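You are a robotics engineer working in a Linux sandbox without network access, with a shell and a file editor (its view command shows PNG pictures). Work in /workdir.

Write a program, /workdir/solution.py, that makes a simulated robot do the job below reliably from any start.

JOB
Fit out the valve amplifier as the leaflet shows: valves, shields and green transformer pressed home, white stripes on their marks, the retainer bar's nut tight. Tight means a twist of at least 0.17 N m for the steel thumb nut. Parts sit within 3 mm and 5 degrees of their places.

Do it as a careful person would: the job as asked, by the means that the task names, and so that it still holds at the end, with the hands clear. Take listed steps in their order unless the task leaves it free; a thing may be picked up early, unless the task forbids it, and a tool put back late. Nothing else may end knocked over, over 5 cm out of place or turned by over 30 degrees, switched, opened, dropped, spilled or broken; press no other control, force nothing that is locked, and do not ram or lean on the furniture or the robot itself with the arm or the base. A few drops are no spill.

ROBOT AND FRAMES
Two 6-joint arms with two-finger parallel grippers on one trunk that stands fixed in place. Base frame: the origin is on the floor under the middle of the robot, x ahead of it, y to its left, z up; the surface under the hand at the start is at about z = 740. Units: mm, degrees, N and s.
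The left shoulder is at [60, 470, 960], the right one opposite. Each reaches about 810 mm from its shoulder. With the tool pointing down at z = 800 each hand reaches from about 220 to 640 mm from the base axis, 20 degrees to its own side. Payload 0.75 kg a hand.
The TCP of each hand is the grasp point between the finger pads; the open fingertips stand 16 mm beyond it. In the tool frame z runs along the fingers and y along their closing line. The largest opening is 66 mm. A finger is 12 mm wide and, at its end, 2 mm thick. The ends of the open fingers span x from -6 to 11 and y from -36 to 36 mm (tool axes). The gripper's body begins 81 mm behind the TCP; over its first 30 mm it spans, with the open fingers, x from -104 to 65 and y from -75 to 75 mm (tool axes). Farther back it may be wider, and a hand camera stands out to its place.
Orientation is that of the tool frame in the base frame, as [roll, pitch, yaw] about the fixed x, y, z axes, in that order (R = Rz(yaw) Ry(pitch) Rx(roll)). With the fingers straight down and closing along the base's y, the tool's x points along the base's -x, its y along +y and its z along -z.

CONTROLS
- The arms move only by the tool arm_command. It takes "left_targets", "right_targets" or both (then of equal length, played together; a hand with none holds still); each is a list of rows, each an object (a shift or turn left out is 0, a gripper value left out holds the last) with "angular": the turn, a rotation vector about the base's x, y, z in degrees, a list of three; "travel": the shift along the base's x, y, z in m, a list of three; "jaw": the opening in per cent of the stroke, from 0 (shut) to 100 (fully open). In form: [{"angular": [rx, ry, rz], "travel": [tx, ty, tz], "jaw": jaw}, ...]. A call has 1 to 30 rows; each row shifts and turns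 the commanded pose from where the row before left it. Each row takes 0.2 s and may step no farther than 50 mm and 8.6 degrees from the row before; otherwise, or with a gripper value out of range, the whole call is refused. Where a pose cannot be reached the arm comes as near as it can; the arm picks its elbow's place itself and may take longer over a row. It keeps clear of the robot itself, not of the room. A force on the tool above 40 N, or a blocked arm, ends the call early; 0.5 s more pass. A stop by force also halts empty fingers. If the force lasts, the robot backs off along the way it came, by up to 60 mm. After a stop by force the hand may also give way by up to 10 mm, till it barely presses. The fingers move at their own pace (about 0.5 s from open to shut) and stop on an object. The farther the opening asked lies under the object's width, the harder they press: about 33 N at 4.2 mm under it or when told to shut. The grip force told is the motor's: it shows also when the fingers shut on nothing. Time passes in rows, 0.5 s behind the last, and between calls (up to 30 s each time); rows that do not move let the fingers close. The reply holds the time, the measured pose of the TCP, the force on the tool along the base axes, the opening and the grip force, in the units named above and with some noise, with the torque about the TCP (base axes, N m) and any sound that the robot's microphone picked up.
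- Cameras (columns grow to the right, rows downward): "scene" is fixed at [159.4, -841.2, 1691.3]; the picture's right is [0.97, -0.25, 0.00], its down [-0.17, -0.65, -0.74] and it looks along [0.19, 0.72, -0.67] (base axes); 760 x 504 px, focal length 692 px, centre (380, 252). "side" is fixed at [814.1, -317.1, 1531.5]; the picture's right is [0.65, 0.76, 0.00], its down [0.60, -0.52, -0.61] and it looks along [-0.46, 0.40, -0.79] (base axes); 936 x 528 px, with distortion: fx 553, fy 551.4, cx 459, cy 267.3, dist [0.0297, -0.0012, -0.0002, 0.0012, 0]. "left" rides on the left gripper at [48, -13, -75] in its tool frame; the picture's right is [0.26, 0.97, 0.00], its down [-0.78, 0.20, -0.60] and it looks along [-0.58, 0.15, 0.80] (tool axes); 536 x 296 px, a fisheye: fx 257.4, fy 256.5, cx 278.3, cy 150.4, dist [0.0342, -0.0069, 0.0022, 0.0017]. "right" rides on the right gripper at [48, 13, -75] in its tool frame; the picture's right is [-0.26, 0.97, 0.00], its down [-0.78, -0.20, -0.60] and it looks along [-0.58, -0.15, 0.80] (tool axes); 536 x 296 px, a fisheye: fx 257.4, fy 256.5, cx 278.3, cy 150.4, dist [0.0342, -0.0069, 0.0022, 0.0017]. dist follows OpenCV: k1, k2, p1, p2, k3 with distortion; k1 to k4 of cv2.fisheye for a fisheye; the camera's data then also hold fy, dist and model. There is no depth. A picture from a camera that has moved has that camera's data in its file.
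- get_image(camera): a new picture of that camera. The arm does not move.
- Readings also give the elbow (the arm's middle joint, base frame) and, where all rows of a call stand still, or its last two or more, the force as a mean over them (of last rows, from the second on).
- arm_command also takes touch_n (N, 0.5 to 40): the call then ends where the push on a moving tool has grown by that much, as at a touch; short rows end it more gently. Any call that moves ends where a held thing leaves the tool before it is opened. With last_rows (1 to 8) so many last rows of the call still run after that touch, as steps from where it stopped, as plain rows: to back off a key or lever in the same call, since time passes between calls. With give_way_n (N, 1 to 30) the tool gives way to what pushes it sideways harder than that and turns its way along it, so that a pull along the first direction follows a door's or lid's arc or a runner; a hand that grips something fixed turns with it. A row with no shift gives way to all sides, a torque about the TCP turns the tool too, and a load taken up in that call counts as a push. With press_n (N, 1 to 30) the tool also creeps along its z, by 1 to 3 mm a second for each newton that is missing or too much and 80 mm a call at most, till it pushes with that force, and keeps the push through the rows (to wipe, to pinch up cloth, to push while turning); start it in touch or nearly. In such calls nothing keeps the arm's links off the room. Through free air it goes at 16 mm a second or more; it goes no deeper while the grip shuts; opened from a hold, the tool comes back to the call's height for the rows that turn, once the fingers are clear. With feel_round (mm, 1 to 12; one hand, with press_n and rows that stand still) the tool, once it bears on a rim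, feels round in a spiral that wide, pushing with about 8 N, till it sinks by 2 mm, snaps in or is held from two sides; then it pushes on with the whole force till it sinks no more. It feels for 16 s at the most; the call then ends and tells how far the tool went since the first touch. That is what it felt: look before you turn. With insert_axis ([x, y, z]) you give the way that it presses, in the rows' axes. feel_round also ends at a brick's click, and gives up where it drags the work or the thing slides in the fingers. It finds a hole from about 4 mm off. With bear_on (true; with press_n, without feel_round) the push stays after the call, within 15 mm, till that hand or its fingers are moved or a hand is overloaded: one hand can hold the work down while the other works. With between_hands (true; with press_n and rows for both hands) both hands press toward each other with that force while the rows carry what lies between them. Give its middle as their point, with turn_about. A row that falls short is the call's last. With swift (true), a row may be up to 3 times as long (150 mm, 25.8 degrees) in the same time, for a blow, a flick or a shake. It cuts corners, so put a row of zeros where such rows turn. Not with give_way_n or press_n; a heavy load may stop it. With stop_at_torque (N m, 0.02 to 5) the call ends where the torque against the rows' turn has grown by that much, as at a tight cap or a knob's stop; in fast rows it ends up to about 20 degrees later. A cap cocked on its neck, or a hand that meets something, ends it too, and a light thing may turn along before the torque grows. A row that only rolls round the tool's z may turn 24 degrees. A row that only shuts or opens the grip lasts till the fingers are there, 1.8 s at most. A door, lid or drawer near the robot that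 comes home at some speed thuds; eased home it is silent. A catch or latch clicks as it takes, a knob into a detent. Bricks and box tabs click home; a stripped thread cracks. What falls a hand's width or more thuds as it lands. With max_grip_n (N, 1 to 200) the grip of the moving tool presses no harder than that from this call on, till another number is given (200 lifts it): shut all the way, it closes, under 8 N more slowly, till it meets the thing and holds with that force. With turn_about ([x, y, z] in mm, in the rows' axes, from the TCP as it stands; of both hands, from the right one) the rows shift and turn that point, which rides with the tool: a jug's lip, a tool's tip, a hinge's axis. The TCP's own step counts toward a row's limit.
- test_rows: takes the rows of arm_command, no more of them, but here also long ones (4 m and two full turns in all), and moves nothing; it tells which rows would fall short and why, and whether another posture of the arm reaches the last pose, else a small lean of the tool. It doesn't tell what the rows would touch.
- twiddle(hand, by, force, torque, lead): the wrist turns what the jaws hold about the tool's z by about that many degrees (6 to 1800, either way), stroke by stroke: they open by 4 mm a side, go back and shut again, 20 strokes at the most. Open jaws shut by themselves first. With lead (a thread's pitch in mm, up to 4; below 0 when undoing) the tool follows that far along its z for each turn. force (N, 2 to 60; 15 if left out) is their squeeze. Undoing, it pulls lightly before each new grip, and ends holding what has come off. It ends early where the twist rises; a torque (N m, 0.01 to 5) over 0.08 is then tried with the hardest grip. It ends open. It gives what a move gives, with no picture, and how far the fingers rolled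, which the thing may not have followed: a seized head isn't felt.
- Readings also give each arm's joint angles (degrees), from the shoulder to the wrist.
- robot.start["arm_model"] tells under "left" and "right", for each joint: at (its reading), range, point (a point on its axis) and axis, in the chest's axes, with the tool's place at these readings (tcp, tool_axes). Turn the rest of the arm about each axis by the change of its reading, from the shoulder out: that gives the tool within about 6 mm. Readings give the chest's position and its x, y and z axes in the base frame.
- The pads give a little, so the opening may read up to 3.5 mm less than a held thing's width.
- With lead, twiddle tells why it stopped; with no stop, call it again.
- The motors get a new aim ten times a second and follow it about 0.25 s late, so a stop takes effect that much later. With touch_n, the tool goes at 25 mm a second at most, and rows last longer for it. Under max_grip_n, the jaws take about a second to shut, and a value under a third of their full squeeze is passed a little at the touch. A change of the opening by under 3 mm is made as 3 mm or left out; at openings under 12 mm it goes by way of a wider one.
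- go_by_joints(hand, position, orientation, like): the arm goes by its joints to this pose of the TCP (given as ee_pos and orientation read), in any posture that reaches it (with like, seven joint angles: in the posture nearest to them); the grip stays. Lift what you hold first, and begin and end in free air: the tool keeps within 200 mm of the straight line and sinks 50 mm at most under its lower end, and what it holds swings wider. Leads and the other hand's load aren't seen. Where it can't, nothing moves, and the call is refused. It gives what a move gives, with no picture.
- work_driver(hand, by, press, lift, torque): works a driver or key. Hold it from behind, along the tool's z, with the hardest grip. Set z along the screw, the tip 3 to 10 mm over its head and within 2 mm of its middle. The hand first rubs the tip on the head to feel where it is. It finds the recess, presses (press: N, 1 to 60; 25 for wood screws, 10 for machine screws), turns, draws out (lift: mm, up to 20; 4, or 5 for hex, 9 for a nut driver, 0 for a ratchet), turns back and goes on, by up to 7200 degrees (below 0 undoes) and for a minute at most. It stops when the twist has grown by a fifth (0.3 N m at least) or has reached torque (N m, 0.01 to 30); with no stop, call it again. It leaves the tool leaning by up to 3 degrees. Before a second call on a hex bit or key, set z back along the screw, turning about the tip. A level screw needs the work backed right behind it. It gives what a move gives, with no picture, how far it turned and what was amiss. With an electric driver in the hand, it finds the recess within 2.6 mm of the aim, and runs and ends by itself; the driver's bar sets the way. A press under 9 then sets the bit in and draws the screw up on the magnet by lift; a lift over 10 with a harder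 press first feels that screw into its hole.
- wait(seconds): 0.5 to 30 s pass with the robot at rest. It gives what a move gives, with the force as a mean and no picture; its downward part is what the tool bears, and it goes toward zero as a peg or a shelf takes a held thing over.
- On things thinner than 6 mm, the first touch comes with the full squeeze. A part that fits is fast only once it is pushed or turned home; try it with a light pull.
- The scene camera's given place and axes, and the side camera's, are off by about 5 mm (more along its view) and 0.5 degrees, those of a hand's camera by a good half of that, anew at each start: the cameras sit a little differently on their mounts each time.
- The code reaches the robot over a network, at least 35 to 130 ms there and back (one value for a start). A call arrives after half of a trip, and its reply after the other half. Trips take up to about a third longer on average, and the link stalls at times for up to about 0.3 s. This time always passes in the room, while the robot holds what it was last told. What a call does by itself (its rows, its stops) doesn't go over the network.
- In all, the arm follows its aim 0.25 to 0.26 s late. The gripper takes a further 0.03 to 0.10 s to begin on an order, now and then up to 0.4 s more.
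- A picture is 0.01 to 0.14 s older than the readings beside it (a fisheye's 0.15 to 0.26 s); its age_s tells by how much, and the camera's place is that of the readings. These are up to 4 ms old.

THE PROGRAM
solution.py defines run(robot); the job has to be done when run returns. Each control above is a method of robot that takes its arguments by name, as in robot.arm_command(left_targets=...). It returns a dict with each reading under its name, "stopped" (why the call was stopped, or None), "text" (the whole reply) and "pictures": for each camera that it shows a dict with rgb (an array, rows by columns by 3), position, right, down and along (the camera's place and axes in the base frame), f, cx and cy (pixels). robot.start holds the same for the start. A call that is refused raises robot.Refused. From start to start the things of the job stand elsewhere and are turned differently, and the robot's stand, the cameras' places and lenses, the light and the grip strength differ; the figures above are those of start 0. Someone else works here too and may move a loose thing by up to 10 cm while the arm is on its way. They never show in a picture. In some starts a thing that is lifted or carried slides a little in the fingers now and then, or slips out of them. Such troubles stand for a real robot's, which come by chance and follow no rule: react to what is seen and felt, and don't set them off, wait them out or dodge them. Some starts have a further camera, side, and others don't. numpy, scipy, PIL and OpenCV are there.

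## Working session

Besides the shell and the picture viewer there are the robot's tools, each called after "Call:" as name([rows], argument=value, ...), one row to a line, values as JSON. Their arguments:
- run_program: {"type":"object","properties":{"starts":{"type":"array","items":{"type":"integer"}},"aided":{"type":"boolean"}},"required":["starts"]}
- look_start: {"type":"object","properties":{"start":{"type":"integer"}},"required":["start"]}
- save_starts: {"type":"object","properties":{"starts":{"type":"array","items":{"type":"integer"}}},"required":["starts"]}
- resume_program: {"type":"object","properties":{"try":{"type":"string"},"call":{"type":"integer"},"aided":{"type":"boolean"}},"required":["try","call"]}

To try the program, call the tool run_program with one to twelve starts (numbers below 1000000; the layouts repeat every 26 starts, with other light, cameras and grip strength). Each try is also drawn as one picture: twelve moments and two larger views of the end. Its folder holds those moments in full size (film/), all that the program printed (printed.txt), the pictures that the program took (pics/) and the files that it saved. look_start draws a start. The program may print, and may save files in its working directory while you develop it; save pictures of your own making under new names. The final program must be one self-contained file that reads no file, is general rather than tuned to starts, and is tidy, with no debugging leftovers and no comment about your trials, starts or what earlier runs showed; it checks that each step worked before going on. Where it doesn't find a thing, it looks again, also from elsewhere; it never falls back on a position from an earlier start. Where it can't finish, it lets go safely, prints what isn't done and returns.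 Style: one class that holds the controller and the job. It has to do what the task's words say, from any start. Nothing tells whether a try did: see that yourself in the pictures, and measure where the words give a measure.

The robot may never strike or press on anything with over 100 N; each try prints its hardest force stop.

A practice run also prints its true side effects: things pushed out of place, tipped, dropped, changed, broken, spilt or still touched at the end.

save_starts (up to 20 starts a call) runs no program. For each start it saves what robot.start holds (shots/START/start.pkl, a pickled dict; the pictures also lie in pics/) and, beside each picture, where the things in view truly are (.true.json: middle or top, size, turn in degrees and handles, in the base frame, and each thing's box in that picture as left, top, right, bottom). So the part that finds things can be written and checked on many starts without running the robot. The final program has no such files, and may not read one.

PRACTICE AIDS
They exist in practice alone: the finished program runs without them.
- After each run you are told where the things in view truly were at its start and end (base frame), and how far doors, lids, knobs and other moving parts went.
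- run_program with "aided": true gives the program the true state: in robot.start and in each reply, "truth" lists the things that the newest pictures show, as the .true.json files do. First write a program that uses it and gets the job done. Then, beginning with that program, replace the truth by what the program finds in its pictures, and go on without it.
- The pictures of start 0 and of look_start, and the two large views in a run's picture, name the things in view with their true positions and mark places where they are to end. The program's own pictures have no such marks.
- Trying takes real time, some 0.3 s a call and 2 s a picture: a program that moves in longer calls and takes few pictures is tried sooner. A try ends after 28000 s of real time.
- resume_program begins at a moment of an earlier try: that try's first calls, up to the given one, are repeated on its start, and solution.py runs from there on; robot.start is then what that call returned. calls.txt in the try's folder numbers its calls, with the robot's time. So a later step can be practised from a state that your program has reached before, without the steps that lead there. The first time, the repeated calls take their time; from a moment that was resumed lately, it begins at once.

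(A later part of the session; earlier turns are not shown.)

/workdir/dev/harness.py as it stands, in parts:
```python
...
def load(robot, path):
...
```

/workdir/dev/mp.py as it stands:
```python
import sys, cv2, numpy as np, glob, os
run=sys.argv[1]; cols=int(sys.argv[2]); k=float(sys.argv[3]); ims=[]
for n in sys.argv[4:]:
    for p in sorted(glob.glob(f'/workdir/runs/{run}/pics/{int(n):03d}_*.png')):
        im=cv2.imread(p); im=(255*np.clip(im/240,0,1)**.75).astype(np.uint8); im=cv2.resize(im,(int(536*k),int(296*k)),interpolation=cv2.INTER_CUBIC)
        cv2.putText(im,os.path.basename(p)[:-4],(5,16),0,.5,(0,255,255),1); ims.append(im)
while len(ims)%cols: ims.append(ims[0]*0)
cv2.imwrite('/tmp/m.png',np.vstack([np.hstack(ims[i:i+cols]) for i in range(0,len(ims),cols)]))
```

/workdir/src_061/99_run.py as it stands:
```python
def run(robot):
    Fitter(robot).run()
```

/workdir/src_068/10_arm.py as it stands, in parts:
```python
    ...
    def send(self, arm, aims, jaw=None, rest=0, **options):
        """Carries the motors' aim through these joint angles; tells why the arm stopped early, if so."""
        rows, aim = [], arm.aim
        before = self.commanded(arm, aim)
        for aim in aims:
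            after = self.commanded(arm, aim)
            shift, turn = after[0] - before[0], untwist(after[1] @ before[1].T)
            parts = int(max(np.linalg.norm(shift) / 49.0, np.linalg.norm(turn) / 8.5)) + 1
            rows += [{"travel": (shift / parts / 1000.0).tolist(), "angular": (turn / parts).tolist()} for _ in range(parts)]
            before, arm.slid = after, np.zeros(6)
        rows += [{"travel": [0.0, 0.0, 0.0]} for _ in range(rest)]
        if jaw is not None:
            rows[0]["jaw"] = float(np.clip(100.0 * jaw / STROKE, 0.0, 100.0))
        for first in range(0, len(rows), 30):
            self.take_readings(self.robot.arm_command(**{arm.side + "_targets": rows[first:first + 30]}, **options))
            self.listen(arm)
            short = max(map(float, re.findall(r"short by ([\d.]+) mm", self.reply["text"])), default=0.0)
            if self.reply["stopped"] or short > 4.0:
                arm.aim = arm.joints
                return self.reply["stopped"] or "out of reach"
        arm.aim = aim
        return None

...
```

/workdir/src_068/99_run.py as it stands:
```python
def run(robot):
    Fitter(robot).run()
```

View /tmp/m1.png

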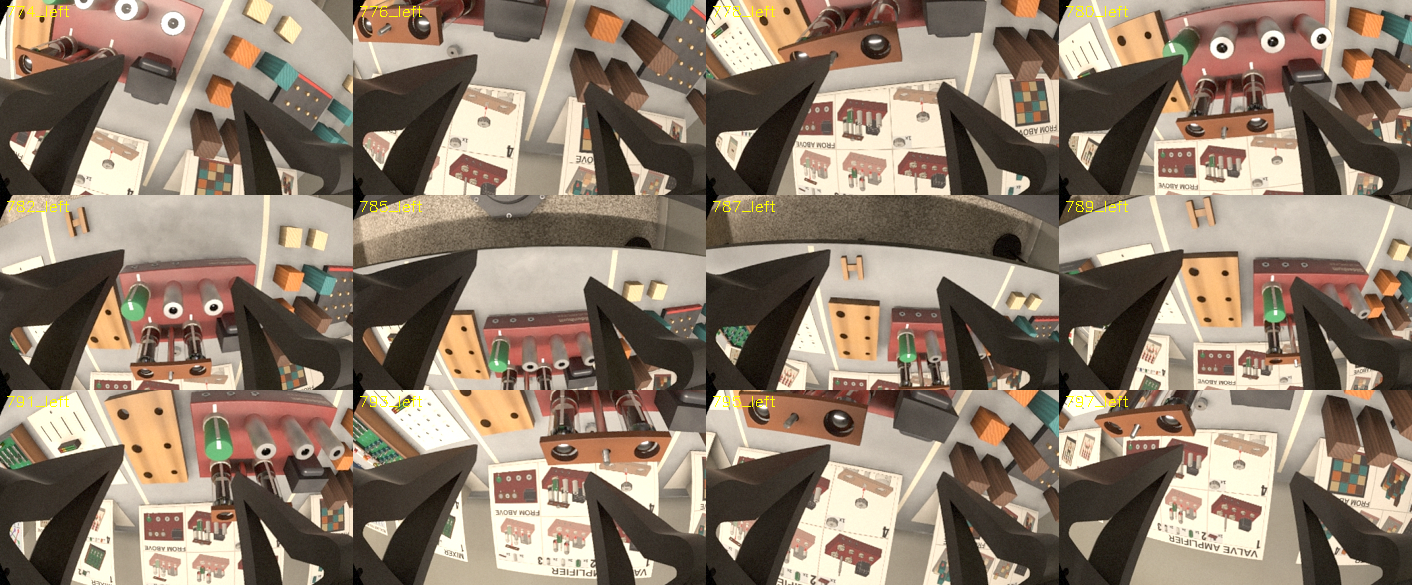

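```bash
cd /workdir && python3 dev/mp.py 069_start133 3 0.8 831 865 867 879 885 && python3 - <<'EOF'
import cv2, numpy as np
a=cv2.imread('/tmp/m.png'); b=cv2.imread('/workdir/runs/069_start133/film/09_1264s.png'); print(b.shape)
h,w=b.shape[:2]; b=b[int(h*.35):int(h*.95),int(w*.3):int(w*.8)]; b=cv2.resize(b,None,fx=500/b.shape[0],fy=500/b.shape[0],interpolation=cv2.INTER_CUBIC)
c=np.zeros((500,a.shape[1],3),np.uint8); c[:,:b.shape[1]]=b; cv2.imwrite('/tmp/m.png',np.vstack([a,c]))
EOF
sed -n '777,838p' runs/069_start133/calls.txt | tr '\n' ';' | sed 's/arm_command/a/g'; echo; cat src/50_plan.py; python3 - <<'EOF'
import json
for n in (754,758,836,853,860,865,867,879,885,889):
    d=json.load(open(f'/workdir/runs/069_start133/pics/{n}_left.json')); print(n, d['position'], d['along'])
EOF
```

```text
(400, 640, 3)
777 1186.0 s get_image;778 1189.8 s a;779 1200.7 s a;780 1205.4 s a;781 1205.5 s get_image;782 1207.3 s a;783 1208.3 s a;784 1209.5 s a;785 1210.5 s a;786 1211.7 s a;787 1212.9 s a;788 1214.5 s a;789 1215.7 s a;790 1216.9 s a;791 1218.1 s a;792 1219.3 s a;793 1220.3 s a;794 1221.4 s a;795 1224.2 s a;796 1231.4 s a;797 1234.3 s a;798 1234.4 s get_image;799 1236.0 s a;800 1237.0 s a;801 1238.0 s a;802 1239.6 s a;803 1241.0 s a;804 1242.0 s a;805 1242.1 s get_image;806 1243.1 s a;807 1248.3 s a;808 1249.7 s a;809 1251.3 s a;810 1251.4 s get_image;811 1256.6 s a;812 1256.7 s get_image;813 1258.3 s a;814 1259.5 s a;815 1260.7 s a;816 1261.9 s a;817 1263.1 s a;818 1264.1 s a;819 1265.3 s a;820 1266.5 s a;821 1268.3 s a;822 1272.9 s a;823 1273.0 s get_image;824 1276.0 s a;825 1277.0 s a;826 1278.0 s a;827 1279.6 s a;828 1280.6 s a;829 1280.7 s get_image;830 1281.7 s a;831 1283.1 s a;832 1284.7 s a;833 1284.8 s get_image;834 1288.3 s a;835 1288.4 s get_image;836 1290.7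 s a;837 1290.8 s get_image;838 1292.6 s a;

    # ---------------------------------------------------------------- keeping clear

    @staticmethod
    def finger_cloud(gap):
        """Points on the outline of both fingers in the tool frame."""
        points = []
        for z in (16, 11, 5, -2, -10, -19, -28, -37, -46, -56, -66):
            x0, x1, y0, y1 = (np.interp(-z, -FINGER_SECTIONS[:, 0], column) for column in FINGER_SECTIONS.T[1:])
            points += [(x, gap / 2 + y, z) for x in np.linspace(x0, x1, int((x1 - x0) / 11) + 2) for y in (y0, y1)]
        return np.vstack([points, np.array(points) * (1, -1, 1)])

    @staticmethod
    def body_cloud():
        """Points on the faces of the hand's body in the tool frame."""
        points = []
        for low, high in zip(HAND_BOXES[:, ::2], HAND_BOXES[:, 1::2]):
            grid = np.stack(np.meshgrid(*(np.linspace(a, b, int((b - a) / 21) + 2) for a, b in zip(low, high))), -1).reshape(-1, 3)
            points.append(grid[np.any((grid == low) | (grid == high), axis=1)])
        return np.vstack(points)

    def solids(self, *without):
        """All that stands on the bench, as rows for `distance`."""
        rows = [part.solid for part in self.parts if not any(part is other for other in without)]
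        return np.vstack([self.amp_solids(), *self.fixtures, *rows])

    def room(self, points, solids):
        """Free room round each point: to the solids, the bench, the beam before it and the leaflets behind it."""
        behind = (self.back + 0.4 * (points[..., 2] - TABLE) - points[..., 0]) / 1.08
        beam = np.maximum(points[..., 0] - BEAM_FRONT, points[..., 2] - BEAM_TOP)
        room = np.minimum(np.minimum(points[..., 2] - TABLE + 6.0, np.minimum(behind, beam)), np.minimum(self.beside(points), 40.0))
        low = points[..., 2] < solids[:, 6].max() + 40.0
        if low.any():
            spots = points[low]
            gaps = np.maximum(np.maximum(spots[:, :2].min(0) - solids[:, :2], solids[:, :2] - spots[:, :2].max(0)), 0.0)
            near = np.linalg.norm(gaps, axis=1) - np.hypot(solids[:, 3], solids[:, 4]) - solids[:, 5] < 40.0
            room[low] = np.minimum(room[low], self.distance(spots, solids[near]))
        return room

    def clearance(self, arm, places, axes, gap, solids, load=None):
        """Least free room of the fingers, a load, the hand and the forearm at each of these poses."""
        fingers = self.finger_cloud(gap)
        cloud = np.vstack([fingers, np.zeros((0, 3)) if load is None else load, self.body])
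        margins = np.where(np.arange(len(cloud)) < len(cloud) - len(self.body), 0.0, 6.0)
        room = self.room((places[..., None, :] + cloud @ np.swapaxes(axes, -1, -2)).astype(np.float32), solids) - margins
        wrist = places - axes[..., 2] * HAND
        forearm = wrist[..., None, :] + unit(arm.shoulder + 330.0 * UP - wrist)[..., None, :] * np.array([[20.0], [50.0], [85.0]])
        return np.minimum(np.minimum(room.min(-1), self.room(forearm - 32.0 * UP, solids).min(-1) - 15.0), self.post_room(places, axes) - 4.0)

    def post_room(self, places, axes):
        """From the hand's body to the post, which is thin enough to pass between the points of its cloud."""
        points = (self.on_amp(*POST, POST_TOP - 4.0) - np.arange(0.0, 100.0, 16.0)[:, None] * UP - places[..., None, :]) @ axes
        outside = np.maximum(HAND_BOXES[:, ::2] - points[..., None, :], points[..., None, :] - HAND_BOXES[:, 1::2])
        return np.min(np.linalg.norm(np.maximum(outside, 0.0), axis=-1) + np.minimum(outside.max(-1), 0.0), axis=(-1, -2)) - 5.0

    def path_clearance(self, arm, path):
        """Clearance along a path of joint angles, with what the hand holds."""
        path = np.array([arm.joints, *path])
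        fine = [a + (b - a) * share for a, b in zip(path, path[1:]) for share in (0.34, 0.67, 1.0)]
        places, axes = (np.array(column) for column in zip(*(self.tool_pose(arm, joints) for joints in [path[0], *fine])))
        return self.clearance(arm, places, axes, arm.gap, self.solids(arm.holds), arm.holds and arm.holds.cloud)

    def raised(self, arm, joints, height, stretch=580.0):
        """The same attitude with the tool no lower than this, drawn toward the shoulder as far as the reach asks."""
        place, axes = self.tool_pose(arm, joints)
        place = place + UP * max(height - place[2], 0.0)
        stretch = max(stretch, self.inverse(arm, *self.tool_pose(arm, joints))[1] + 0.5)
        while self.inverse(arm, place, axes)[1] > stretch:
            place = place + 2.0 * unit((arm.shoulder - place) * (1, 1, 0))
        return place, axes

    def travel(self, arm, goal, rest=0):
        """Goes to these joint angles by the lowest way that keeps clear."""
        for other in self.arms.values():
            if other is not arm and -other.sign * self.tool_pose(other)[0][1] < 400.0:
                self.retire(other)
        best = (-np.inf, None)
        for height in (0.0, 860.0, 900.0, 935.0, 970.0, 1010.0, 1050.0):
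            rise = self.straight(arm, *self.raised(arm, arm.joints, height), 30.0)
            fall = self.straight(arm, *self.raised(arm, goal, height), 30.0, goal)[::-1] + [goal]
            path = rise + self.swing(arm, fall[0], rise[-1]) + fall[1:]
            path = [joints for before, joints in zip([arm.joints] + path, path) if np.abs(joints - before).max() > 1e-3] or [goal]
            room = self.path_clearance(arm, path)
            steps = np.arange(len(room))
            wanted = np.minimum(np.minimum(room[0] - 1.0 + 0.6 * steps, room[-1] - 1.0 + 0.6 * steps[::-1]), 16.0)
            best = max(best, (np.min(room - wanted), path), key=lambda entry: entry[0])
            if best[0] >= 0.0:
                break
        if best[0] < -10.0:
            raise Trouble(f"the {arm.side} arm finds no free way")
        self.follow(arm, best[1], rest=rest)

    def retire(self, arm):
        self.move(arm, *self.raised(arm, arm.joints, 1000.0), 35.0)
        self.park(arm)
754 [604.1, 248.4, 875.5] [0.7071, -0.4965, -0.5036]
758 [584.8, 210.0, 812.9] [0.7058, -0.4936, -0.5081]
836 [624.9, 200.2, 827.6] [0.6231, -0.7507, -0.2195]
853 [584.5, 195.4, 889.5] [0.775, -0.3934, -0.4945]
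860 [578.1, 127.7, 797.8] [0.8393, -0.4493, -0.3063]
865 [576.7, 131.7, 821.4] [0.8357, -0.4414, -0.3266]
867 [301.9, 14.3, 815.6] [0.9331, -0.1913, -0.3046]
879 [296.6, -41.5, 831.9] [0.865, -0.2051, -0.4579]
885 [318.0, 11.7, 812.4] [0.8628, -0.2086, -0.4605]
889 [318.0, 14.5, 839.2] [0.8568, -0.2011, -0.4749]
```

View /tmp/m.png

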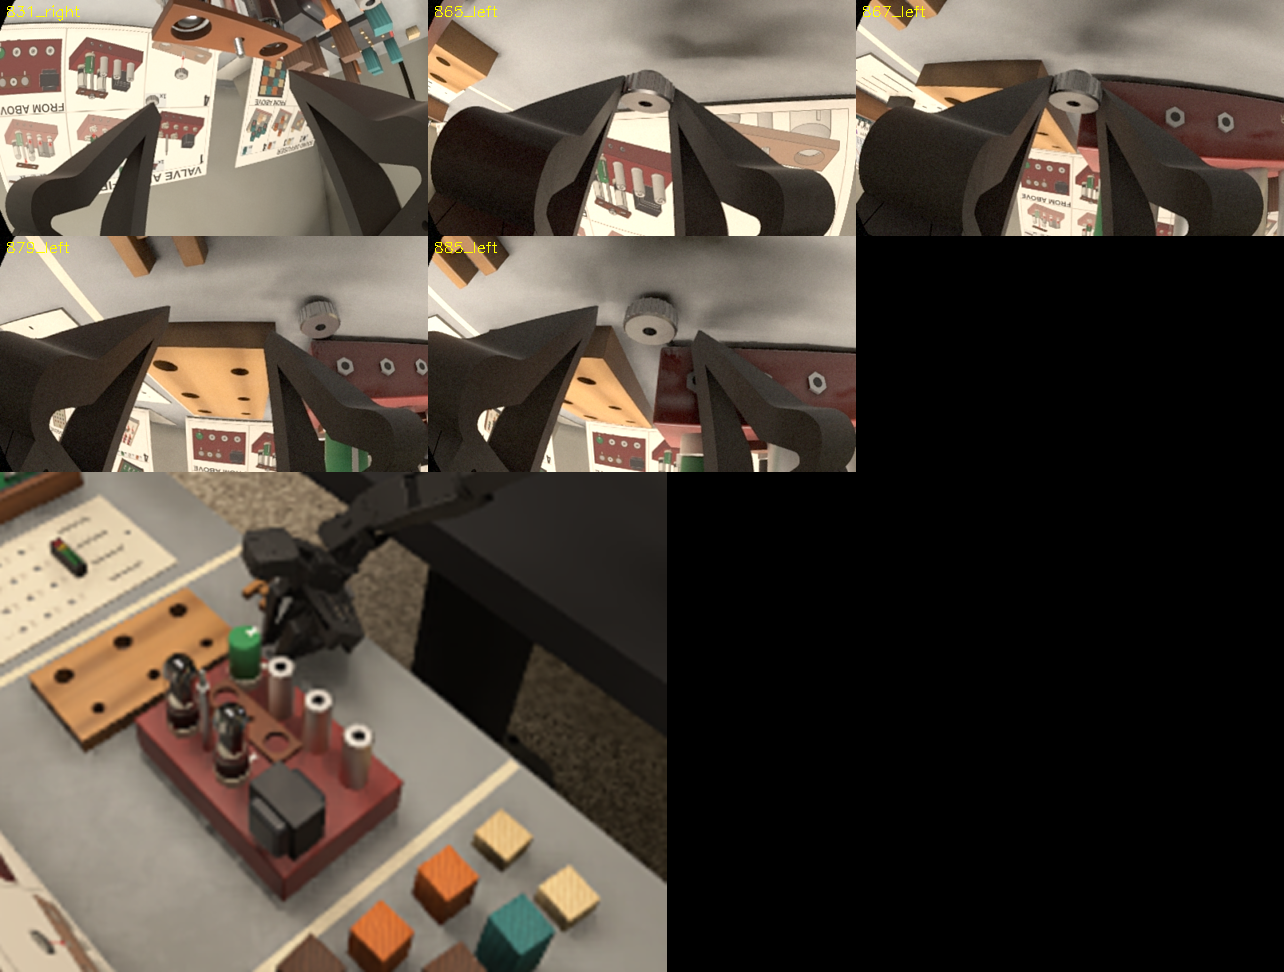

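```bash
cd /workdir && ls runs/069_start138/pics/*.png | awk -F/ '{print $4}' | sed 's/.png//; s/_left/l/; s/_right/r/' | sort -n | tail -150 | tr '\n' ' '; echo; sed -n '/def look_again/,$p' src/40_survey.py; sed -n '/def find_loose/,/def look_again/p' src/40_survey.py
```

```text
479r 482r 485r 490r 502r 506r 508r 510r 512r 524r 531r 534r 536r 538r 562l 564l 570r 576r 580r 583r 596l 600l 609l 613l 615l 617l 640l 643l 649l 654l 657l 659l 681l 688r 695r 699r 701r 703r 724r 726r 739r 746r 762l 768l 771l 774l 776l 815l 821l 824l 826l 828l 854r 862r 866r 868r 870r 909r 911r 922r 927r 941r 950r 954r 956r 958r 1009r 1011r 1022r 1028r 1040r 1049r 1053r 1055r 1057r 1090l 1096l 1099l 1101l 1103l 1111r 1113r 1115r 1117r 1119r 1121r 1123r 1125r 1127r 1129r 1131r 1133r 1135r 1137r 1139r 1141r 1144l 1146l 1162l 1166l 1171l 1179l 1181l 1183l 1185l 1187l 1189l 1191l 1193l 1195l 1197l 1199l 1201l 1203l 1205l 1207l 1209l 1213r 1215r 1217r 1219r 1221r 1223r 1225r 1227r 1229r 1231r 1233r 1235r 1237r 1239r 1242r 1244r 1248l 1253l 1258l 1260l 1262l 1283l 1288l 1294l 1299l 1308l 1312l 1321l 1326l 1334l 1338l 1346l 1351l 
    def look_again(self):
        """Looks the bench over anew, each time from other sides, for what has moved or is missing."""
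        views, self.rounds = [], self.rounds + 1
        for arm in self.arms.values():
            self.retire(arm)
        for arm in (arm for arm in self.arms.values() if not arm.holds):
            self.set_jaw(arm, STROKE)
            views += self.sweep(arm, (0.0, -25.0, 25.0)[self.rounds % 3])
            for place in self.lost:
                views += self.circle_round(arm, np.append(place[:2], TABLE + 20.0))
            self.park(arm)
        self.lost = []
        self.follow_amp(views)
        self.find_rack(views)
        for part in self.loose():
            near = self.showing(views, part.foot + TELLTALES[part.kind][0] * part.frame[:, 2])
            if all(part is not arm.holds for arm in self.arms.values()) and len(near) > 2 and not self.confirm(part, near, 3):
                self.parts = [other for other in self.parts if other is not part]
        self.find_loose(views)
    def find_loose(self, views):
        """Adds the missing parts that these views show, and reads their stripes; a part that stands high may hide the nut."""
        known = len(self.parts)
        self.find_parts(views, (self.front + 5.0, self.back - 10.0), (self.middle - 290.0, self.middle + 290.0))
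        for part in self.parts[known:]:
            self.read_stripe(part, self.showing(views, part.foot + TELLTALES[part.kind][0] * part.frame[:, 2]))
        for part in sorted(self.loose(), key=lambda part: -part.foot[2]):
            perched = part.kind != "bar" and not self.lies(part) and part.foot[2] > TABLE + 9.0 and self.distance(part.foot[None], self.fixtures)[0] > 0.0
            if perched and not any(other.kind == "nut" for other in self.parts):
                self.parts.append(self.new_part("nut", np.append(part.foot[:2], TABLE), np.eye(3), 0.0))

    def look_again(self):
```

```bash
cd /workdir && sed -n '1,/def touch_down/p' src/10_arm.py | sed -n '/def send/,$p'; sed -n 14,130p src/00_head.py
```

```text
    def send(self, arm, aims, jaw=None, rest=0, **options):
        """Carries the motors' aim through these joint angles; tells why the arm stopped early, if so."""
        rows, aim = [], arm.aim
        before = self.commanded(arm, aim)
        for aim in aims:
            after = self.commanded(arm, aim)
            shift, turn = after[0] - before[0], untwist(after[1] @ before[1].T)
            parts = int(max(np.linalg.norm(shift) / 49.0, np.linalg.norm(turn) / 8.5)) + 1
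            rows += [{"travel": (shift / parts / 1000.0).tolist(), "angular": (turn / parts).tolist()} for _ in range(parts)]
            before, arm.slid = after, np.zeros(6)
        rows += [{"travel": [0.0, 0.0, 0.0]} for _ in range(rest)]
        if jaw is not None:
            rows[0]["jaw"] = float(np.clip(100.0 * jaw / STROKE, 0.0, 100.0))
        for first in range(0, len(rows), 30):
            self.take_readings(self.robot.arm_command(**{arm.side + "_targets": rows[first:first + 30]}, **options))
            self.listen(arm)
            short = max(map(float, re.findall(r"short by ([\d.]+) mm", self.reply["text"])), default=0.0)
            if self.reply["stopped"] or short > 4.0:
                arm.aim = arm.joints
                return self.reply["stopped"] or "out of reach"
        arm.aim = aim
        return None

    def listen(self, arm):
        """Keeps account by ear: a pop casts doubt on the fitted parts near the hand; a snap takes that back, or else tells that the held part is home."""
        for sound in re.findall("snap|pop", " ".join(re.findall("heard.*", self.reply["text"]))):
            if sound == "pop":
                place, axes = self.tool_pose(arm)
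                hand = place + np.vstack([self.finger_cloud(arm.gap), self.body, *([arm.holds.cloud] if arm.holds else [])]) @ axes.T
                fitted = [part for part in self.parts if (part.home or part.others is not None) and STAGES[part.kind] < 2 and not self.cover_of(part)]
                near = self.by_distance(hand, fitted, 14.0)
                self.pops.append([(part, part.home, part.others) for part in near[:1]])
                self.suspect(near)
            elif self.pops:
                for part, home, others in self.pops.pop():
                    part.home, part.others = home, others
            elif arm.holds and arm.holds.seat:
                arm.holds.home, arm.holds.others = arm.holds.seat, None

    def by_distance(self, points, parts, most):
        """The parts that come this close to some points, the nearest first."""
        gaps = [self.distance(points, [part.solid]).min() for part in parts]
        return [parts[index] for index in np.argsort(gaps) if gaps[index] < most]

    @staticmethod
    def suspect(parts):
        """Has the first of these parts pressed again; the others follow if it turns out to be still in."""
        if parts:
            parts[0].home, parts[0].others = None, parts[1:]

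    def cover_of(self, part):
        """The shield that is fast over a small valve, if any."""
        shields = (other for other in self.parts if other.kind == "shield" and (other.home or other.others is not None))
        return next((shield for shield in shields if part.kind == "small" and shield.seat == part.seat), None)

    def follow(self, arm, path, **options):
        """Moves through these joint angles in free air, leading each joint by its friction."""
        self.feel_trail(arm)
        start = last = arm.joints
        lead = np.where((arm.slid != 0) & ~FELT, arm.slid, np.clip(arm.aim - start, -FRICTION, FRICTION))
        arm.aim, aims = np.where(FELT | bool(arm.holds and arm.holds.seat), arm.aim, start + lead), []
        for joints in path:
            moves = np.abs(joints - last) > (0.02, 0.06, 0.06, 0.06, 0.06, 0.1)
            lead = np.where(moves, np.sign(joints - last) * FRICTION, lead)
            last = np.where(moves, joints, last)
            aims.append(last + lead)
        stopped = self.send(arm, aims, **options)
        if stopped:
            raise Trouble(f"the {arm.side} arm was stopped: {stopped}")
        arm.slid = lead * ((np.abs(arm.joints - start) > 0.3) & (np.sign(arm.joints - start) == np.sign(lead)))

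    def straight(self, arm, place, axes, step=20.0, start=None):
        """Joint angles along a straight line of the tool."""
        joints = arm.joints if start is None else start
        here, now = self.tool_pose(arm, joints)
        turn = untwist(axes @ now.T)
        count = int(max(np.linalg.norm(place - here) / step, np.linalg.norm(turn) / 6.0)) + 1
        path = []
        for share in np.arange(1, count + 1) / count:
            joints = self.joints_for(arm, here + share * (place - here), twist(share * turn) @ now, joints)
            path.append(joints)
        return path

    def swing(self, arm, goal, start=None):
        """Joint angles from here to a goal, all joints together, easing in and out."""
        start = arm.joints if start is None else start
        way = np.linalg.norm(self.forward(arm, goal)[0] - self.forward(arm, start)[0])
        count = int(max(way / 35.0, np.max(np.abs(goal - start) / (5, 5, 7, 10, 7, 9)))) + 2
        shares = np.arange(1, count + 1) / count
        return [start + (goal - start) * share for share in shares - 0.06 * np.sin(2 * np.pi * shares)]

    def move(self, arm, place, axes, step=20.0, **options):
        self.follow(arm, self.straight(arm, place, axes, step), **options)

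    def spot(self, arm, point=PAD):
        """Where a point of the tool frame is now."""
        place, axes = self.tool_pose(arm)
        return place + axes @ point

    def slopes(self, arm, spot):
        """How far a spot that rides with the hand goes for a degree of each joint."""
        _, _, points, directions = self.forward(arm, arm.joints + self.offsets(arm, arm.joints))
        return np.radians(np.cross(directions, spot - points).T)

    def fine_change(self, arm, spot, shift):
        """Joint changes that shift a spot a little, with the sticky elbow held still."""
        slopes = self.slopes(arm, spot) * (1, 1, 0, 1, 1, 0)
        return np.linalg.solve(slopes.T @ slopes + np.diag([0.05, 0.05, 1, 0.2, 0.05, 1]), slopes.T @ shift)

    def held_up(self, arm):
        self.relax(arm)
        return Trouble(f"the {arm.side} hand is held up by something")

    def settle(self, arm, point, goal, within=1.2, height=1.8):
        """Brings a point of the tool frame to rest near a goal in free air."""
        before = np.inf
        for attempt in range(5):
            place, axes = self.tool_pose(arm)
            miss = goal - place - axes @ point
            if np.hypot(*miss[:2]) < within + 0.2 * attempt and abs(miss[2]) < height + 0.2 * attempt:
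                return
            if np.linalg.norm(miss) > max(11.0, 0.7 * before):
                raise self.held_up(arm)
            before = np.linalg.norm(miss) if np.linalg.norm(miss) > 5.0 else np.inf
            if np.isfinite(before):
                self.move(arm, place + miss, axes, 8.0, rest=2)
            else:
                self.follow(arm, [arm.joints + self.fine_change(arm, goal, miss * (0.8, 0.8, abs(miss[2]) > 0.7 * height))], rest=1)

    def aim_over(self, arm, point, goal):
        """Brings a point to where the shoulder alone leads it down to a goal; as the joints stick, each try takes a run-up."""
        aim = np.where(RUN_UP > 0, arm.joints + FRICTION, arm.aim)
        for attempt in range(9):
            here = self.spot(arm, point)
            slopes = self.slopes(arm, here)
            level = np.eye(3) - np.outer(slopes[:, 1], UP) / slopes[2, 1]
            miss, slopes = level @ (goal - here), level @ slopes * (RUN_UP > 0)
            if np.linalg.norm(miss) < 0.6 + 0.07 * attempt:
                return
            if attempt > 2 and np.linalg.norm(miss) > 5.5:
                raise self.held_up(arm)
            change = np.linalg.solve(slopes.T @ slopes + np.diag([0.5, 1, 1, 0.2, 0.1, 1]), slopes.T @ miss)
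            aim = aim + change * (0.5 if attempt else 0.8)
            self.send(arm, [aim - RUN_UP * share for share in (1.0, 0.5, 0.0)], rest=1)

    def set_jaw(self, arm, gap, rest=3):
        self.send(arm, [], jaw=gap, rest=rest)

    # ---------------------------------------------------------------- touch

    def strain(self, arm, spot, force):
        """How far the joints give when the arm pushes down on a spot with this force."""
        return np.degrees(self.slopes(arm, spot)).T @ (-UP * force) / 1000.0 / STIFFNESS

    def bearing_on(self, arm, spot, joints, force):
        """The aim at which the arm, held at these angles, pushes down on a spot with this force."""
        return joints + self.strain(arm, spot, force) + FRICTION * (0, 1, 0, 0, 0, 0)

    def relax(self, arm, push=0.0):
        """Takes the strain off the arm, but for this share of the shoulder's friction, downward."""
        self.feel_trail(arm)
        aim = arm.joints + push * FRICTION * np.eye(6)[1]
        if np.abs(aim - arm.aim).max() > 0.1:
            self.send(arm, [aim], rest=1)

    def lower(self, arm, point, goal, axes):
        """Lets a point of the hand down to just over a goal in stages; tells whether nothing held it up."""
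        while self.spot(arm, point)[2] > goal[2] + 5.0:
            stage = np.append(goal[:2], max(self.spot(arm, point)[2] - 15.0, goal[2] + 2.5))
            self.move(arm, stage - axes @ point, axes, 6.0, rest=2)
            if self.spot(arm, point)[2] > stage[2] + 5.0 and self.touch_down(arm, point, stage + 3.0 * UP) > 2.0:
                self.relax(arm)
                return False
        return True

    def feel_trail(self, arm):
        """Blends what their torques tell of the shoulder's and the elbow's aim into what is believed of it."""
        place, axes, points, directions = self.forward(arm, arm.joints)
        mean = None if self.reply.get("stopped") else self.reply.get(arm.side + "_mean force")
        force = np.array(mean or self.reply[arm.side + "_force"], float)
        torques = self.reply[arm.side + "_torque"] + np.cross(place - HAND * axes[:, 2] - points, force) / 1000.0
        news = arm.joints - np.sum(torques * directions, axis=1) / STIFFNESS - arm.aim
        bend = news[2] - 0.7 * np.clip(news[2], -0.4, 0.4)
        lift = news[1] + SHOULDER_ZERO + 0.5 * bend
        arm.aim = arm.aim + (0.0, 0.45 * np.clip(lift, -0.5, 0.5) + lift - np.clip(lift, -0.9, 0.9) - 0.5 * bend, bend, 0.0, 0.0, 0.0)

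    def touch_down(self, arm, point, goal, steer=True):

SIDES = ("left", "right")
UP = np.array([0.0, 0.0, 1.0])
TABLE = 740.0

# The arms: link lengths, joint ranges, friction band (half, degrees), stiffness (N m a degree),
# sag (degrees for each m of the hand's lever) and the middle of the pads and of the tips in the tool frame.
UPPER_ARM, FOREARM, HAND, ELBOW_BEND = 305.94, 300.0, 200.0, 11.31
JOINT_LOW = np.array([-165.0, -95.0, 20.0, -160.0, 7.0, -163.0])
JOINT_HIGH = np.array([165.0, 69.3, 168.0, 160.0, 118.0, 163.0])
FRICTION = np.array([0.14, 1.07, 0.41, 0.17, 0.18, 0.17])
STIFFNESS = np.array([2.5, 2.6, 6.0, 0.6, 0.8, 0.5])
RUN_UP = np.array([0.6, 0.0, 0.0, 1.2, 1.2, 0.0])
FELT, SHOULDER_ZERO = np.array([False, True, True, False, False, False]), 0.3
SAG = np.array([0.0, 2.06, 0.57, 3.0, 2.6, 0.0])
PAD, TIP = np.array([3.0, 0.0, 6.0]), np.array([4.0, 0.0, 16.0])
STROKE = 66.0
# The front and the top of the beam that carries the arms.
BEAM_FRONT, BEAM_TOP = 184.0, 840.0

# Outline of a fingertip as its camera sees it, in tool axes, y from the pad.
FINGER_OUTLINE = np.array([[13.7, 14.45, -12.0], [7.7, 3.45, 16.0], [7.7, 0.0, 16.0], [-1.5, 0.0, 16.0], [-14.6, 3.6, -20.0]])
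# Cross sections of a finger: z, x from and to, y from and to.
FINGER_SECTIONS = np.array([[16, -2, 10, 0, 2], [0, -8, 12, 1, 8], [-20, -17, 17, 3, 18], [-45, -27, 29, 5, 25], [-66, -20, 20, 6, 25]], float)
# The rest of the hand as boxes: x, y and z from and to.
HAND_BOXES = np.array([(-20, 20, -76, 76, -95, -68), (-38, 20, -27, 27, -130, -95), (-112, -55, -30, 30, -130, -90),
                       (-55, -38, -20, 20, -130, -105), (20, 62, -24, 24, -92, -70), (-30, 30, -30, 30, -215, -130)], float)

# The amplifier in its own frame: x along the rows of sockets, the marks point to -y.
DECK, DECK_HALF, RIM = 790.0, np.array([111.7, 74.5]), 802.0
SOCKETS = {"green": [(80.0, -41.0)], "large": [(74.0, 41.0), (0.0, 41.0)], "small": [(26.0, -41.0), (-26.0, -41.0), (-78.0, -41.0)]}
RINGS = {"green": (9.8, 17.5), "large": (9.8, 17.5), "small": (6.3, 11.7)}
POST, POST_SHOULDER, POST_TOP = (37.0, 41.0), 884.0, 905.0
PITCH, NUT_RUN, TIGHT = 1.0, 6.0, 0.28
# The mains transformer: its middle, and its core and end bells as half sizes, corner radius and top.
MAINS, MAINS_CORE, MAINS_BELLS = (-77.0, 41.0), (30.5, 19.0, 0.0, 850.0), (18.5, 25.0, 5.0, 842.0)

# The parts: radius, height, where the pads may take them (along the heading, above the foot),
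# how far along the fingers, and the height of the foot at home.
SHAPES = {
    "small": Record(radius=10.4, height=56.0, grips=[(0, 27), (0, 35), (0, 43)], depth=6.0, home=795.5),
    "large": Record(radius=16.5, height=95.0, grips=[(0, 44), (0, 59), (0, 74)], depth=6.0, home=791.5),
    "green": Record(radius=16.5, height=61.0, grips=[(0, 30), (0, 42), (0, 54)], depth=6.0, home=791.5),
    "shield": Record(radius=14.0, height=66.0, grips=[(0, 32), (0, 45), (0, 58)], depth=6.0, home=790.0),
    "bar": Record(radius=17.0, height=8.0, grips=[(-36, 5), (-45, 5), (36, 5)], depth=12.0, home=POST_SHOULDER),
    "nut": Record(radius=12.0, height=14.0, grips=[(0, 11.0)], depth=12.0, home=POST_SHOULDER + 8.0),
}
NAMES = {"small": "small valve", "large": "large valve", "green": "green transformer", "shield": "shield", "bar": "retainer bar", "nut": "thumb nut"}
COUNTS = {"green": 1, "large": 2, "small": 3, "shield": 3, "bar": 1, "nut": 1}
STAGES = {"green": 0, "large": 0, "small": 0, "shield": 1, "bar": 2, "nut": 3}
BAR_HALF, BAY_HALF = 56.0, 215.0
# A part that lies: the middle of its body, and where its two ends differ, along it from there and across.
MIDDLES = {"small": 27.0, "large": 50.0, "green": 36.0}
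ENDS = {"small": (np.linspace(17.5, 22.0, 4), np.linspace(-5.0, 5.0, 5)), "green": (np.linspace(28.0, 34.0, 5), np.linspace(-10.0, 10.0, 15))}
FIELD_LOW, FIELD_STEP, FIELD_SIZE = np.array([200.0, -640.0, TABLE]), 6.0, (100, 210, 28)
LEANS, TURN_STEP, OPENING = np.arange(-145.0, 146.0, 5.0), 7.5, 11.0
# How far off its middle a standing part may be taken.
OFF_CENTRE = {"nut": 16.0, "large": 11.0}
# The skews with which a lying part may be taken, times its radius.
SKEWS = np.array([-200.0, 200.0, -400.0, 400.0])
# How far the rack is pushed when it keeps the hands from a part.
SLIDE = 40.0
# Doubt about where a stripe is, in degrees: good enough to carry the part, to press it, and a mere guess.
SURE, FAIR, GUESS = 2.3, 6.0, 45.0
# The parts that are turned in their seats, and by how much at the least.
TURNED = {"green": SURE, "large": SURE, "nut": 90.0}


class Trouble(Exception):
    """A step did not work out; the message says which."""


def spin(axis, angle):
    """Rotation matrix about the x (0), y (1) or z (2) axis; angle may be an array."""
    angle = np.radians(angle)
    i, j = (axis + 1) % 3, (axis + 2) % 3
    matrix = np.zeros(np.shape(angle) + (3, 3))
    matrix[..., axis, axis] = 1.0
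    matrix[..., i, i] = matrix[..., j, j] = np.cos(angle)
    matrix[..., j, i] = np.sin(angle)
    matrix[..., i, j] = -np.sin(angle)
    return matrix


def twist(vector):
    return cv2.Rodrigues(np.radians(np.asarray(vector, float)))[0]


def untwist(matrix):
    return Rotation.from_matrix(matrix).as_rotvec(degrees=True)


def attitude(heading, lean):
    """Tool axes with the fingers level with each other, pointing `lean` away from straight down."""
    return spin(2, heading) @ spin(1, -np.asarray(lean, float)) @ np.diag([-1.0, 1.0, -1.0])


def wrap(angle):
    return (angle + 180.0) % 360.0 - 180.0


def unit(vectors):
    return vectors / (np.linalg.norm(vectors, axis=-1, keepdims=True) + 1e-12)


def bearing(vector):
    return np.degrees(np.arctan2(vector[..., 1], vector[..., 0]))


def compass(angle):
    angle = np.radians(angle)
    return np.stack([np.cos(angle), np.sin(angle), np.zeros_like(angle)], -1)


def rings(*circles, at=0.0):
    """Points on level circles, each given by its radius and height."""
    return np.vstack([radius * compass(np.arange(0.0, 360.0, 7.5)) + (at, 0.0, z) for radius, z in circles])
```

```bash
cd /workdir && python3 dev/mp.py 069_start138 4 0.68 1248 1253 1258 1260 1262 1283 1288 1294 1299 1308 1312 1321 1326 1346 1351; sed -n '1170,1294p' runs/069_start138/calls.txt | awk '{printf "%s %s %s; ", $1, $2, substr($4,1,1)}'; python3 - <<'EOF'
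import json
print()
for n in (1248,1253,1258,1260,1262,1283,1288,1294,1299):
    d=json.load(open(f'/workdir/runs/069_start138/pics/{n}_left.json')); print(n, d['position'], d['along'])
EOF
```

```text
1170 1703.9 g; 1171 1705.6 a; 1172 1705.7 g; 1173 1708.7 a; 1174 1708.7 g; 1175 1711.1 a; 1176 1711.2 g; 1177 1714.5 a; 1178 1714.6 g; 1179 1716.2 a; 1180 1716.2 g; 1181 1720.4 a; 1182 1725.2 a; 1183 1728.7 a; 1184 1728.7 g; 1185 1731.3 a; 1186 1732.3 a; 1187 1733.9 a; 1188 1734.9 a; 1189 1734.9 g; 1190 1735.9 a; 1191 1736.9 a; 1192 1738.3 a; 1193 1739.9 a; 1194 1739.9 g; 1195 1745.2 a; 1196 1745.2 g; 1197 1747.3 a; 1198 1747.4 g; 1199 1749.1 a; 1200 1750.3 a; 1201 1751.5 a; 1202 1752.7 a; 1203 1753.8 a; 1204 1759.2 a; 1205 1760.2 a; 1206 1761.3 a; 1207 1762.5 a; 1208 1763.3 a; 1209 1770.2 a; 1210 1770.9 a; 1211 1772.5 a; 1212 1773.4 a; 1213 1774.4 a; 1214 1775.8 a; 1215 1777.2 a; 1216 1778.7 a; 1217 1779.8 a; 1218 1782.0 a; 1219 1782.0 g; 1220 1784.1 a; 1221 1785.3 a; 1222 1786.8 a; 1223 1787.8 a; 1224 1787.9 g; 1225 1789.4 a; 1226 1790.8 a; 1227 1792.3 a; 1228 1793.6 a; 1229 1796.4 a; 1230 1796.5 g; 1231 1798.8 a; 1232 1800.3 a; 1233 1801.3 a; 1234 1802.3 a; 1235 1802.3 g; 1236 1803.5 a; 1237 1804.4 a; 1238 1805.8 a; 1239 1807.2 a; 1240 1808.9 a; 1241 1810.0 a; 1242 1814.6 a; 1243 1814.7 g; 1244 1817.3 a; 1245 1818.9 a; 1246 1820.1 a; 1247 1820.1 g; 1248 1821.2 a; 1249 1822.2 a; 1250 1824.1 a; 1251 1825.5 a; 1252 1827.0 a; 1253 1828.1 a; 1254 1834.7 a; 1255 1838.5 a; 1256 1838.5 g; 1257 1841.1 a; 1258 1842.1 a; 1259 1843.7 a; 1260 1844.9 a; 1261 1844.9 g; 1262 1846.0 a; 1263 1847.4 a; 1264 1848.8 a; 1265 1850.3 a; 1266 1851.4 a; 1267 1858.1 a; 1268 1859.8 a; 1269 1859.9 g; 1270 1861.6 a; 1271 1863.1 a; 1272 1864.1 a; 1273 1864.2 g; 1274 1865.3 a; 1275 1867.0 a; 1276 1868.6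 a; 1277 1870.0 a; 1278 1871.0 a; 1279 1877.7 a; 1280 1878.7 a; 1281 1878.7 g; 1282 1880.6 a; 1283 1882.2 a; 1284 1883.3 a; 1285 1884.3 a; 1286 1884.3 g; 1287 1885.5 a; 1288 1887.0 a; 1289 1888.4 a; 1290 1890.0 a; 1291 1891.0 a; 1292 1893.9 a; 1293 1894.7 a; 1294 1895.7 a; 
1248 [272.6, 183.4, 866.5] [0.5776, 0.3936, -0.7151]
1253 [290.1, 131.2, 830.5] [0.5755, 0.3907, -0.7184]
1258 [293.0, 130.4, 863.9] [0.5774, 0.3846, -0.7202]
1260 [410.0, 149.2, 1015.3] [0.365, -0.5367, -0.7608]
1262 [460.3, 180.7, 1012.1] [0.3607, -0.5295, -0.7678]
1283 [458.5, 198.7, 1025.0] [0.6715, -0.0426, -0.7397]
1288 [436.5, 141.9, 988.0] [0.6791, -0.0513, -0.7322]
1294 [511.1, 202.7, 1028.9] [0.418, -0.4741, -0.7749]
1299 [457.1, 178.7, 988.8] [0.4297, -0.4873, -0.7603]
```

View /tmp/m.png

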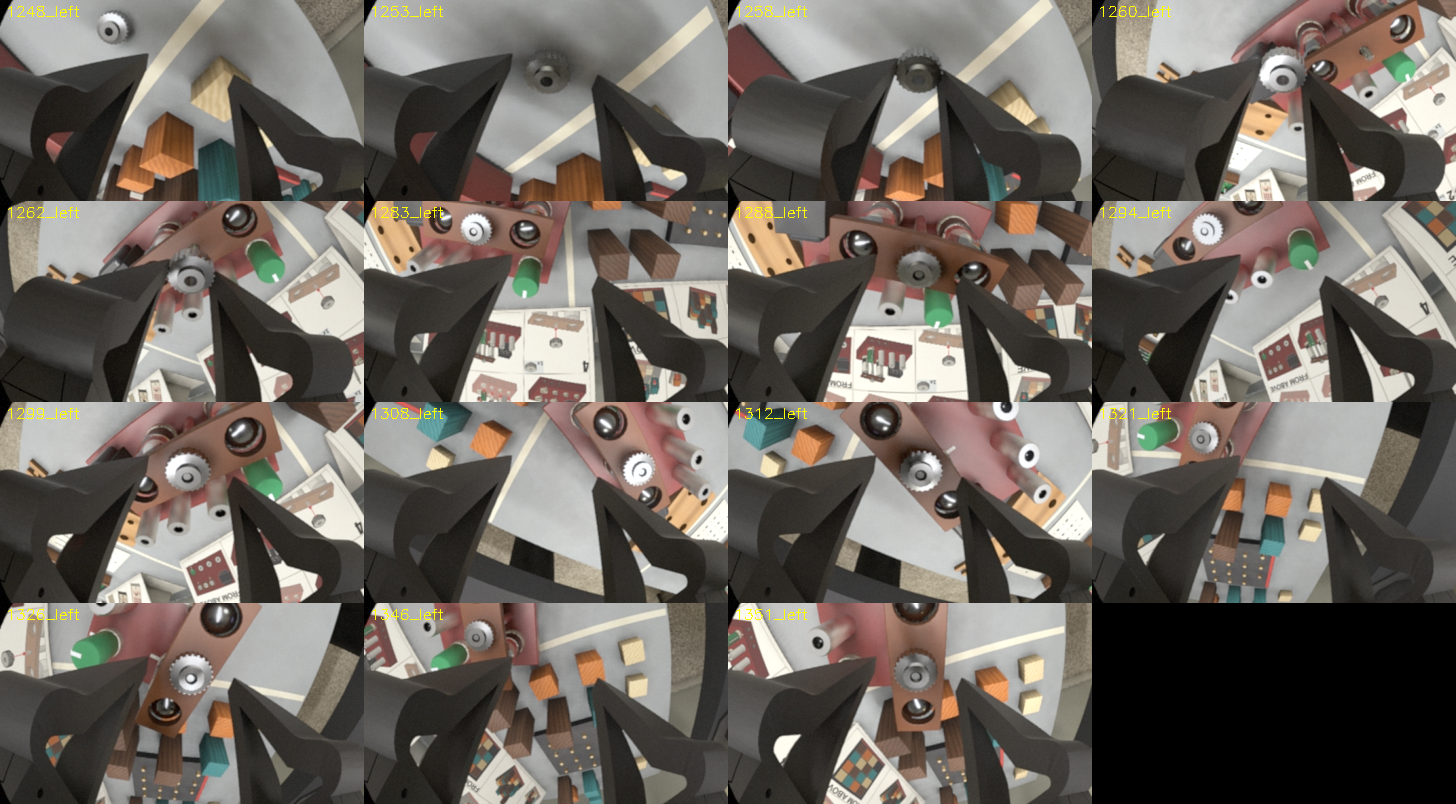

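```bash
cd /workdir && cat dev/build.py; cat dev/e19.py; ls dev | tr '\n' ' '; grep -l "stroke" runs/*/printed.txt | tail -5; f=$(grep -l "stroke" runs/*/printed.txt | tail -1); grep -n "stroke\|land\|nut" $f | cut -c1-220 | tail -40 | head -24
```

```text
import glob,sys,os
root=os.path.dirname(os.path.abspath(__file__))+'/..'
def core(): return ''.join(open(f).read() for f in sorted(glob.glob(root+'/src/[0-8]*.py')))
if __name__=='__main__':
    tail=open(root+'/dev/harness.py').read()+''.join(open(f).read() for f in sys.argv[1:]) if len(sys.argv)>1 else open(root+'/src/99_run.py').read()
    open(root+'/solution.py','w').write(core().rstrip()+'\n\n\n'+tail)
    compile(open(root+'/solution.py').read(),'solution.py','exec')
def trace_in(name, arm_of):
    inner = getattr(Fitter, name)
    def traced(F, *a, **k):
        arm = arm_of(*a)
        if arm: tracer(F, arm)
        try: return inner(F, *a, **k)
        finally: F.robot.trace = None
    setattr(Fitter, name, traced)
trace_in('slide', lambda push: push.arm)
trace_in('take', lambda move: move.spare > 0 and move.arm)
_adv = Fitter.advance
def adv(F, kind, spot):
    if kind == 'shield': raise RuntimeError('valves done')
    return _adv(F, kind, spot)
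Fitter.advance = adv
Log.cap = 3
V.pkl V2.pkl ba1.py ba2.py ba3.py ba_amp.py base.py build.py cam.py cmdfit.py cmdfit2.py cmdfit3.py ds.py e1.py e10.py e11.py e12.py e13.py e14.py e15.py e16.py e17.py e18.py e19.py e2.py e20.py e3.py e4.py e5.py e6.py e7.py e8.py e9.py ed.py feas.py feas2.py feas3.py fr.py fr2.py fr3.py harness.py lib.py mklie.py mkpick.py mkset.py mont.py mp.py ortho.py plan_plot.py plot.py pp.py reach.py sag.py set_bar.pkl set_green.pkl set_large.pkl set_lie.pkl set_nut.pkl set_shield.pkl set_small.pkl st.py st1.py st2.py survey.py survey.txt sv.py sweep.py t1.py t10.py t11.py t12.py t13.py t14.py t15.py t16.py t17.py t18.py t19.py t2.py t20.py t21.py t22.py t23.py t24.py t25.py t26.py t27.py t28.py t29.py t3.py t30.py t31.py t32.py t33.py t34.py t35.py t36.py t37.py t38.py t39.py t4.py t40.py t41.py t42.py t43.py t44.py t45.py t46.py t47.py t48.py t49.py t5.py t50.py t51.py t52.py t53.py t54.py t55.py t56.py t6.py t60.py t61.py t62.py t63.py t64.py t65.py t7.py t8.py t9.py t_amp.py tips.py tips2.py tq.py tr.py tr2.py tr3.py tr4.py tr5.py v1.png v2.png views.py vw.py vz.py why.py runs/054_start94/printed.txt
runs/054_start96/printed.txt
runs/054_start98/printed.txt
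runs/054_start99/printed.txt
runs/060_start29/printed.txt
2:  #616 next_move(0) ==== nut (37.0, 41.0): nut at [639.,162.,740.] left merit -4.8 lean 20 head -45 h 17 aside [328.,3.,740.] t 870
10:  #639 next_move(0) ==== nut (37.0, 41.0): nut at [329.,2.,737.] left merit 4.5 lean 25 head -29 h 16 aside None t 909
21:  #669 land(11) True [1.2,-0.4,-8.4]
77:  #917 stroke(1) STOP stopped in row 3 (left hand): the torque grew by the amount asked; the commanded pose is now the measured one turned -9 -92.0 turn -152.7 off [-0.1,0.1,-0.2] Tz -0.17
79:  #918 stroke(1) STOP stopped in row 3 (left hand): the torque grew by the amount asked; the commanded pose is now the measured one turned -1 -84.0 turn -154.1 off [-0.7,0.1,-0.6] Tz -0.02
```

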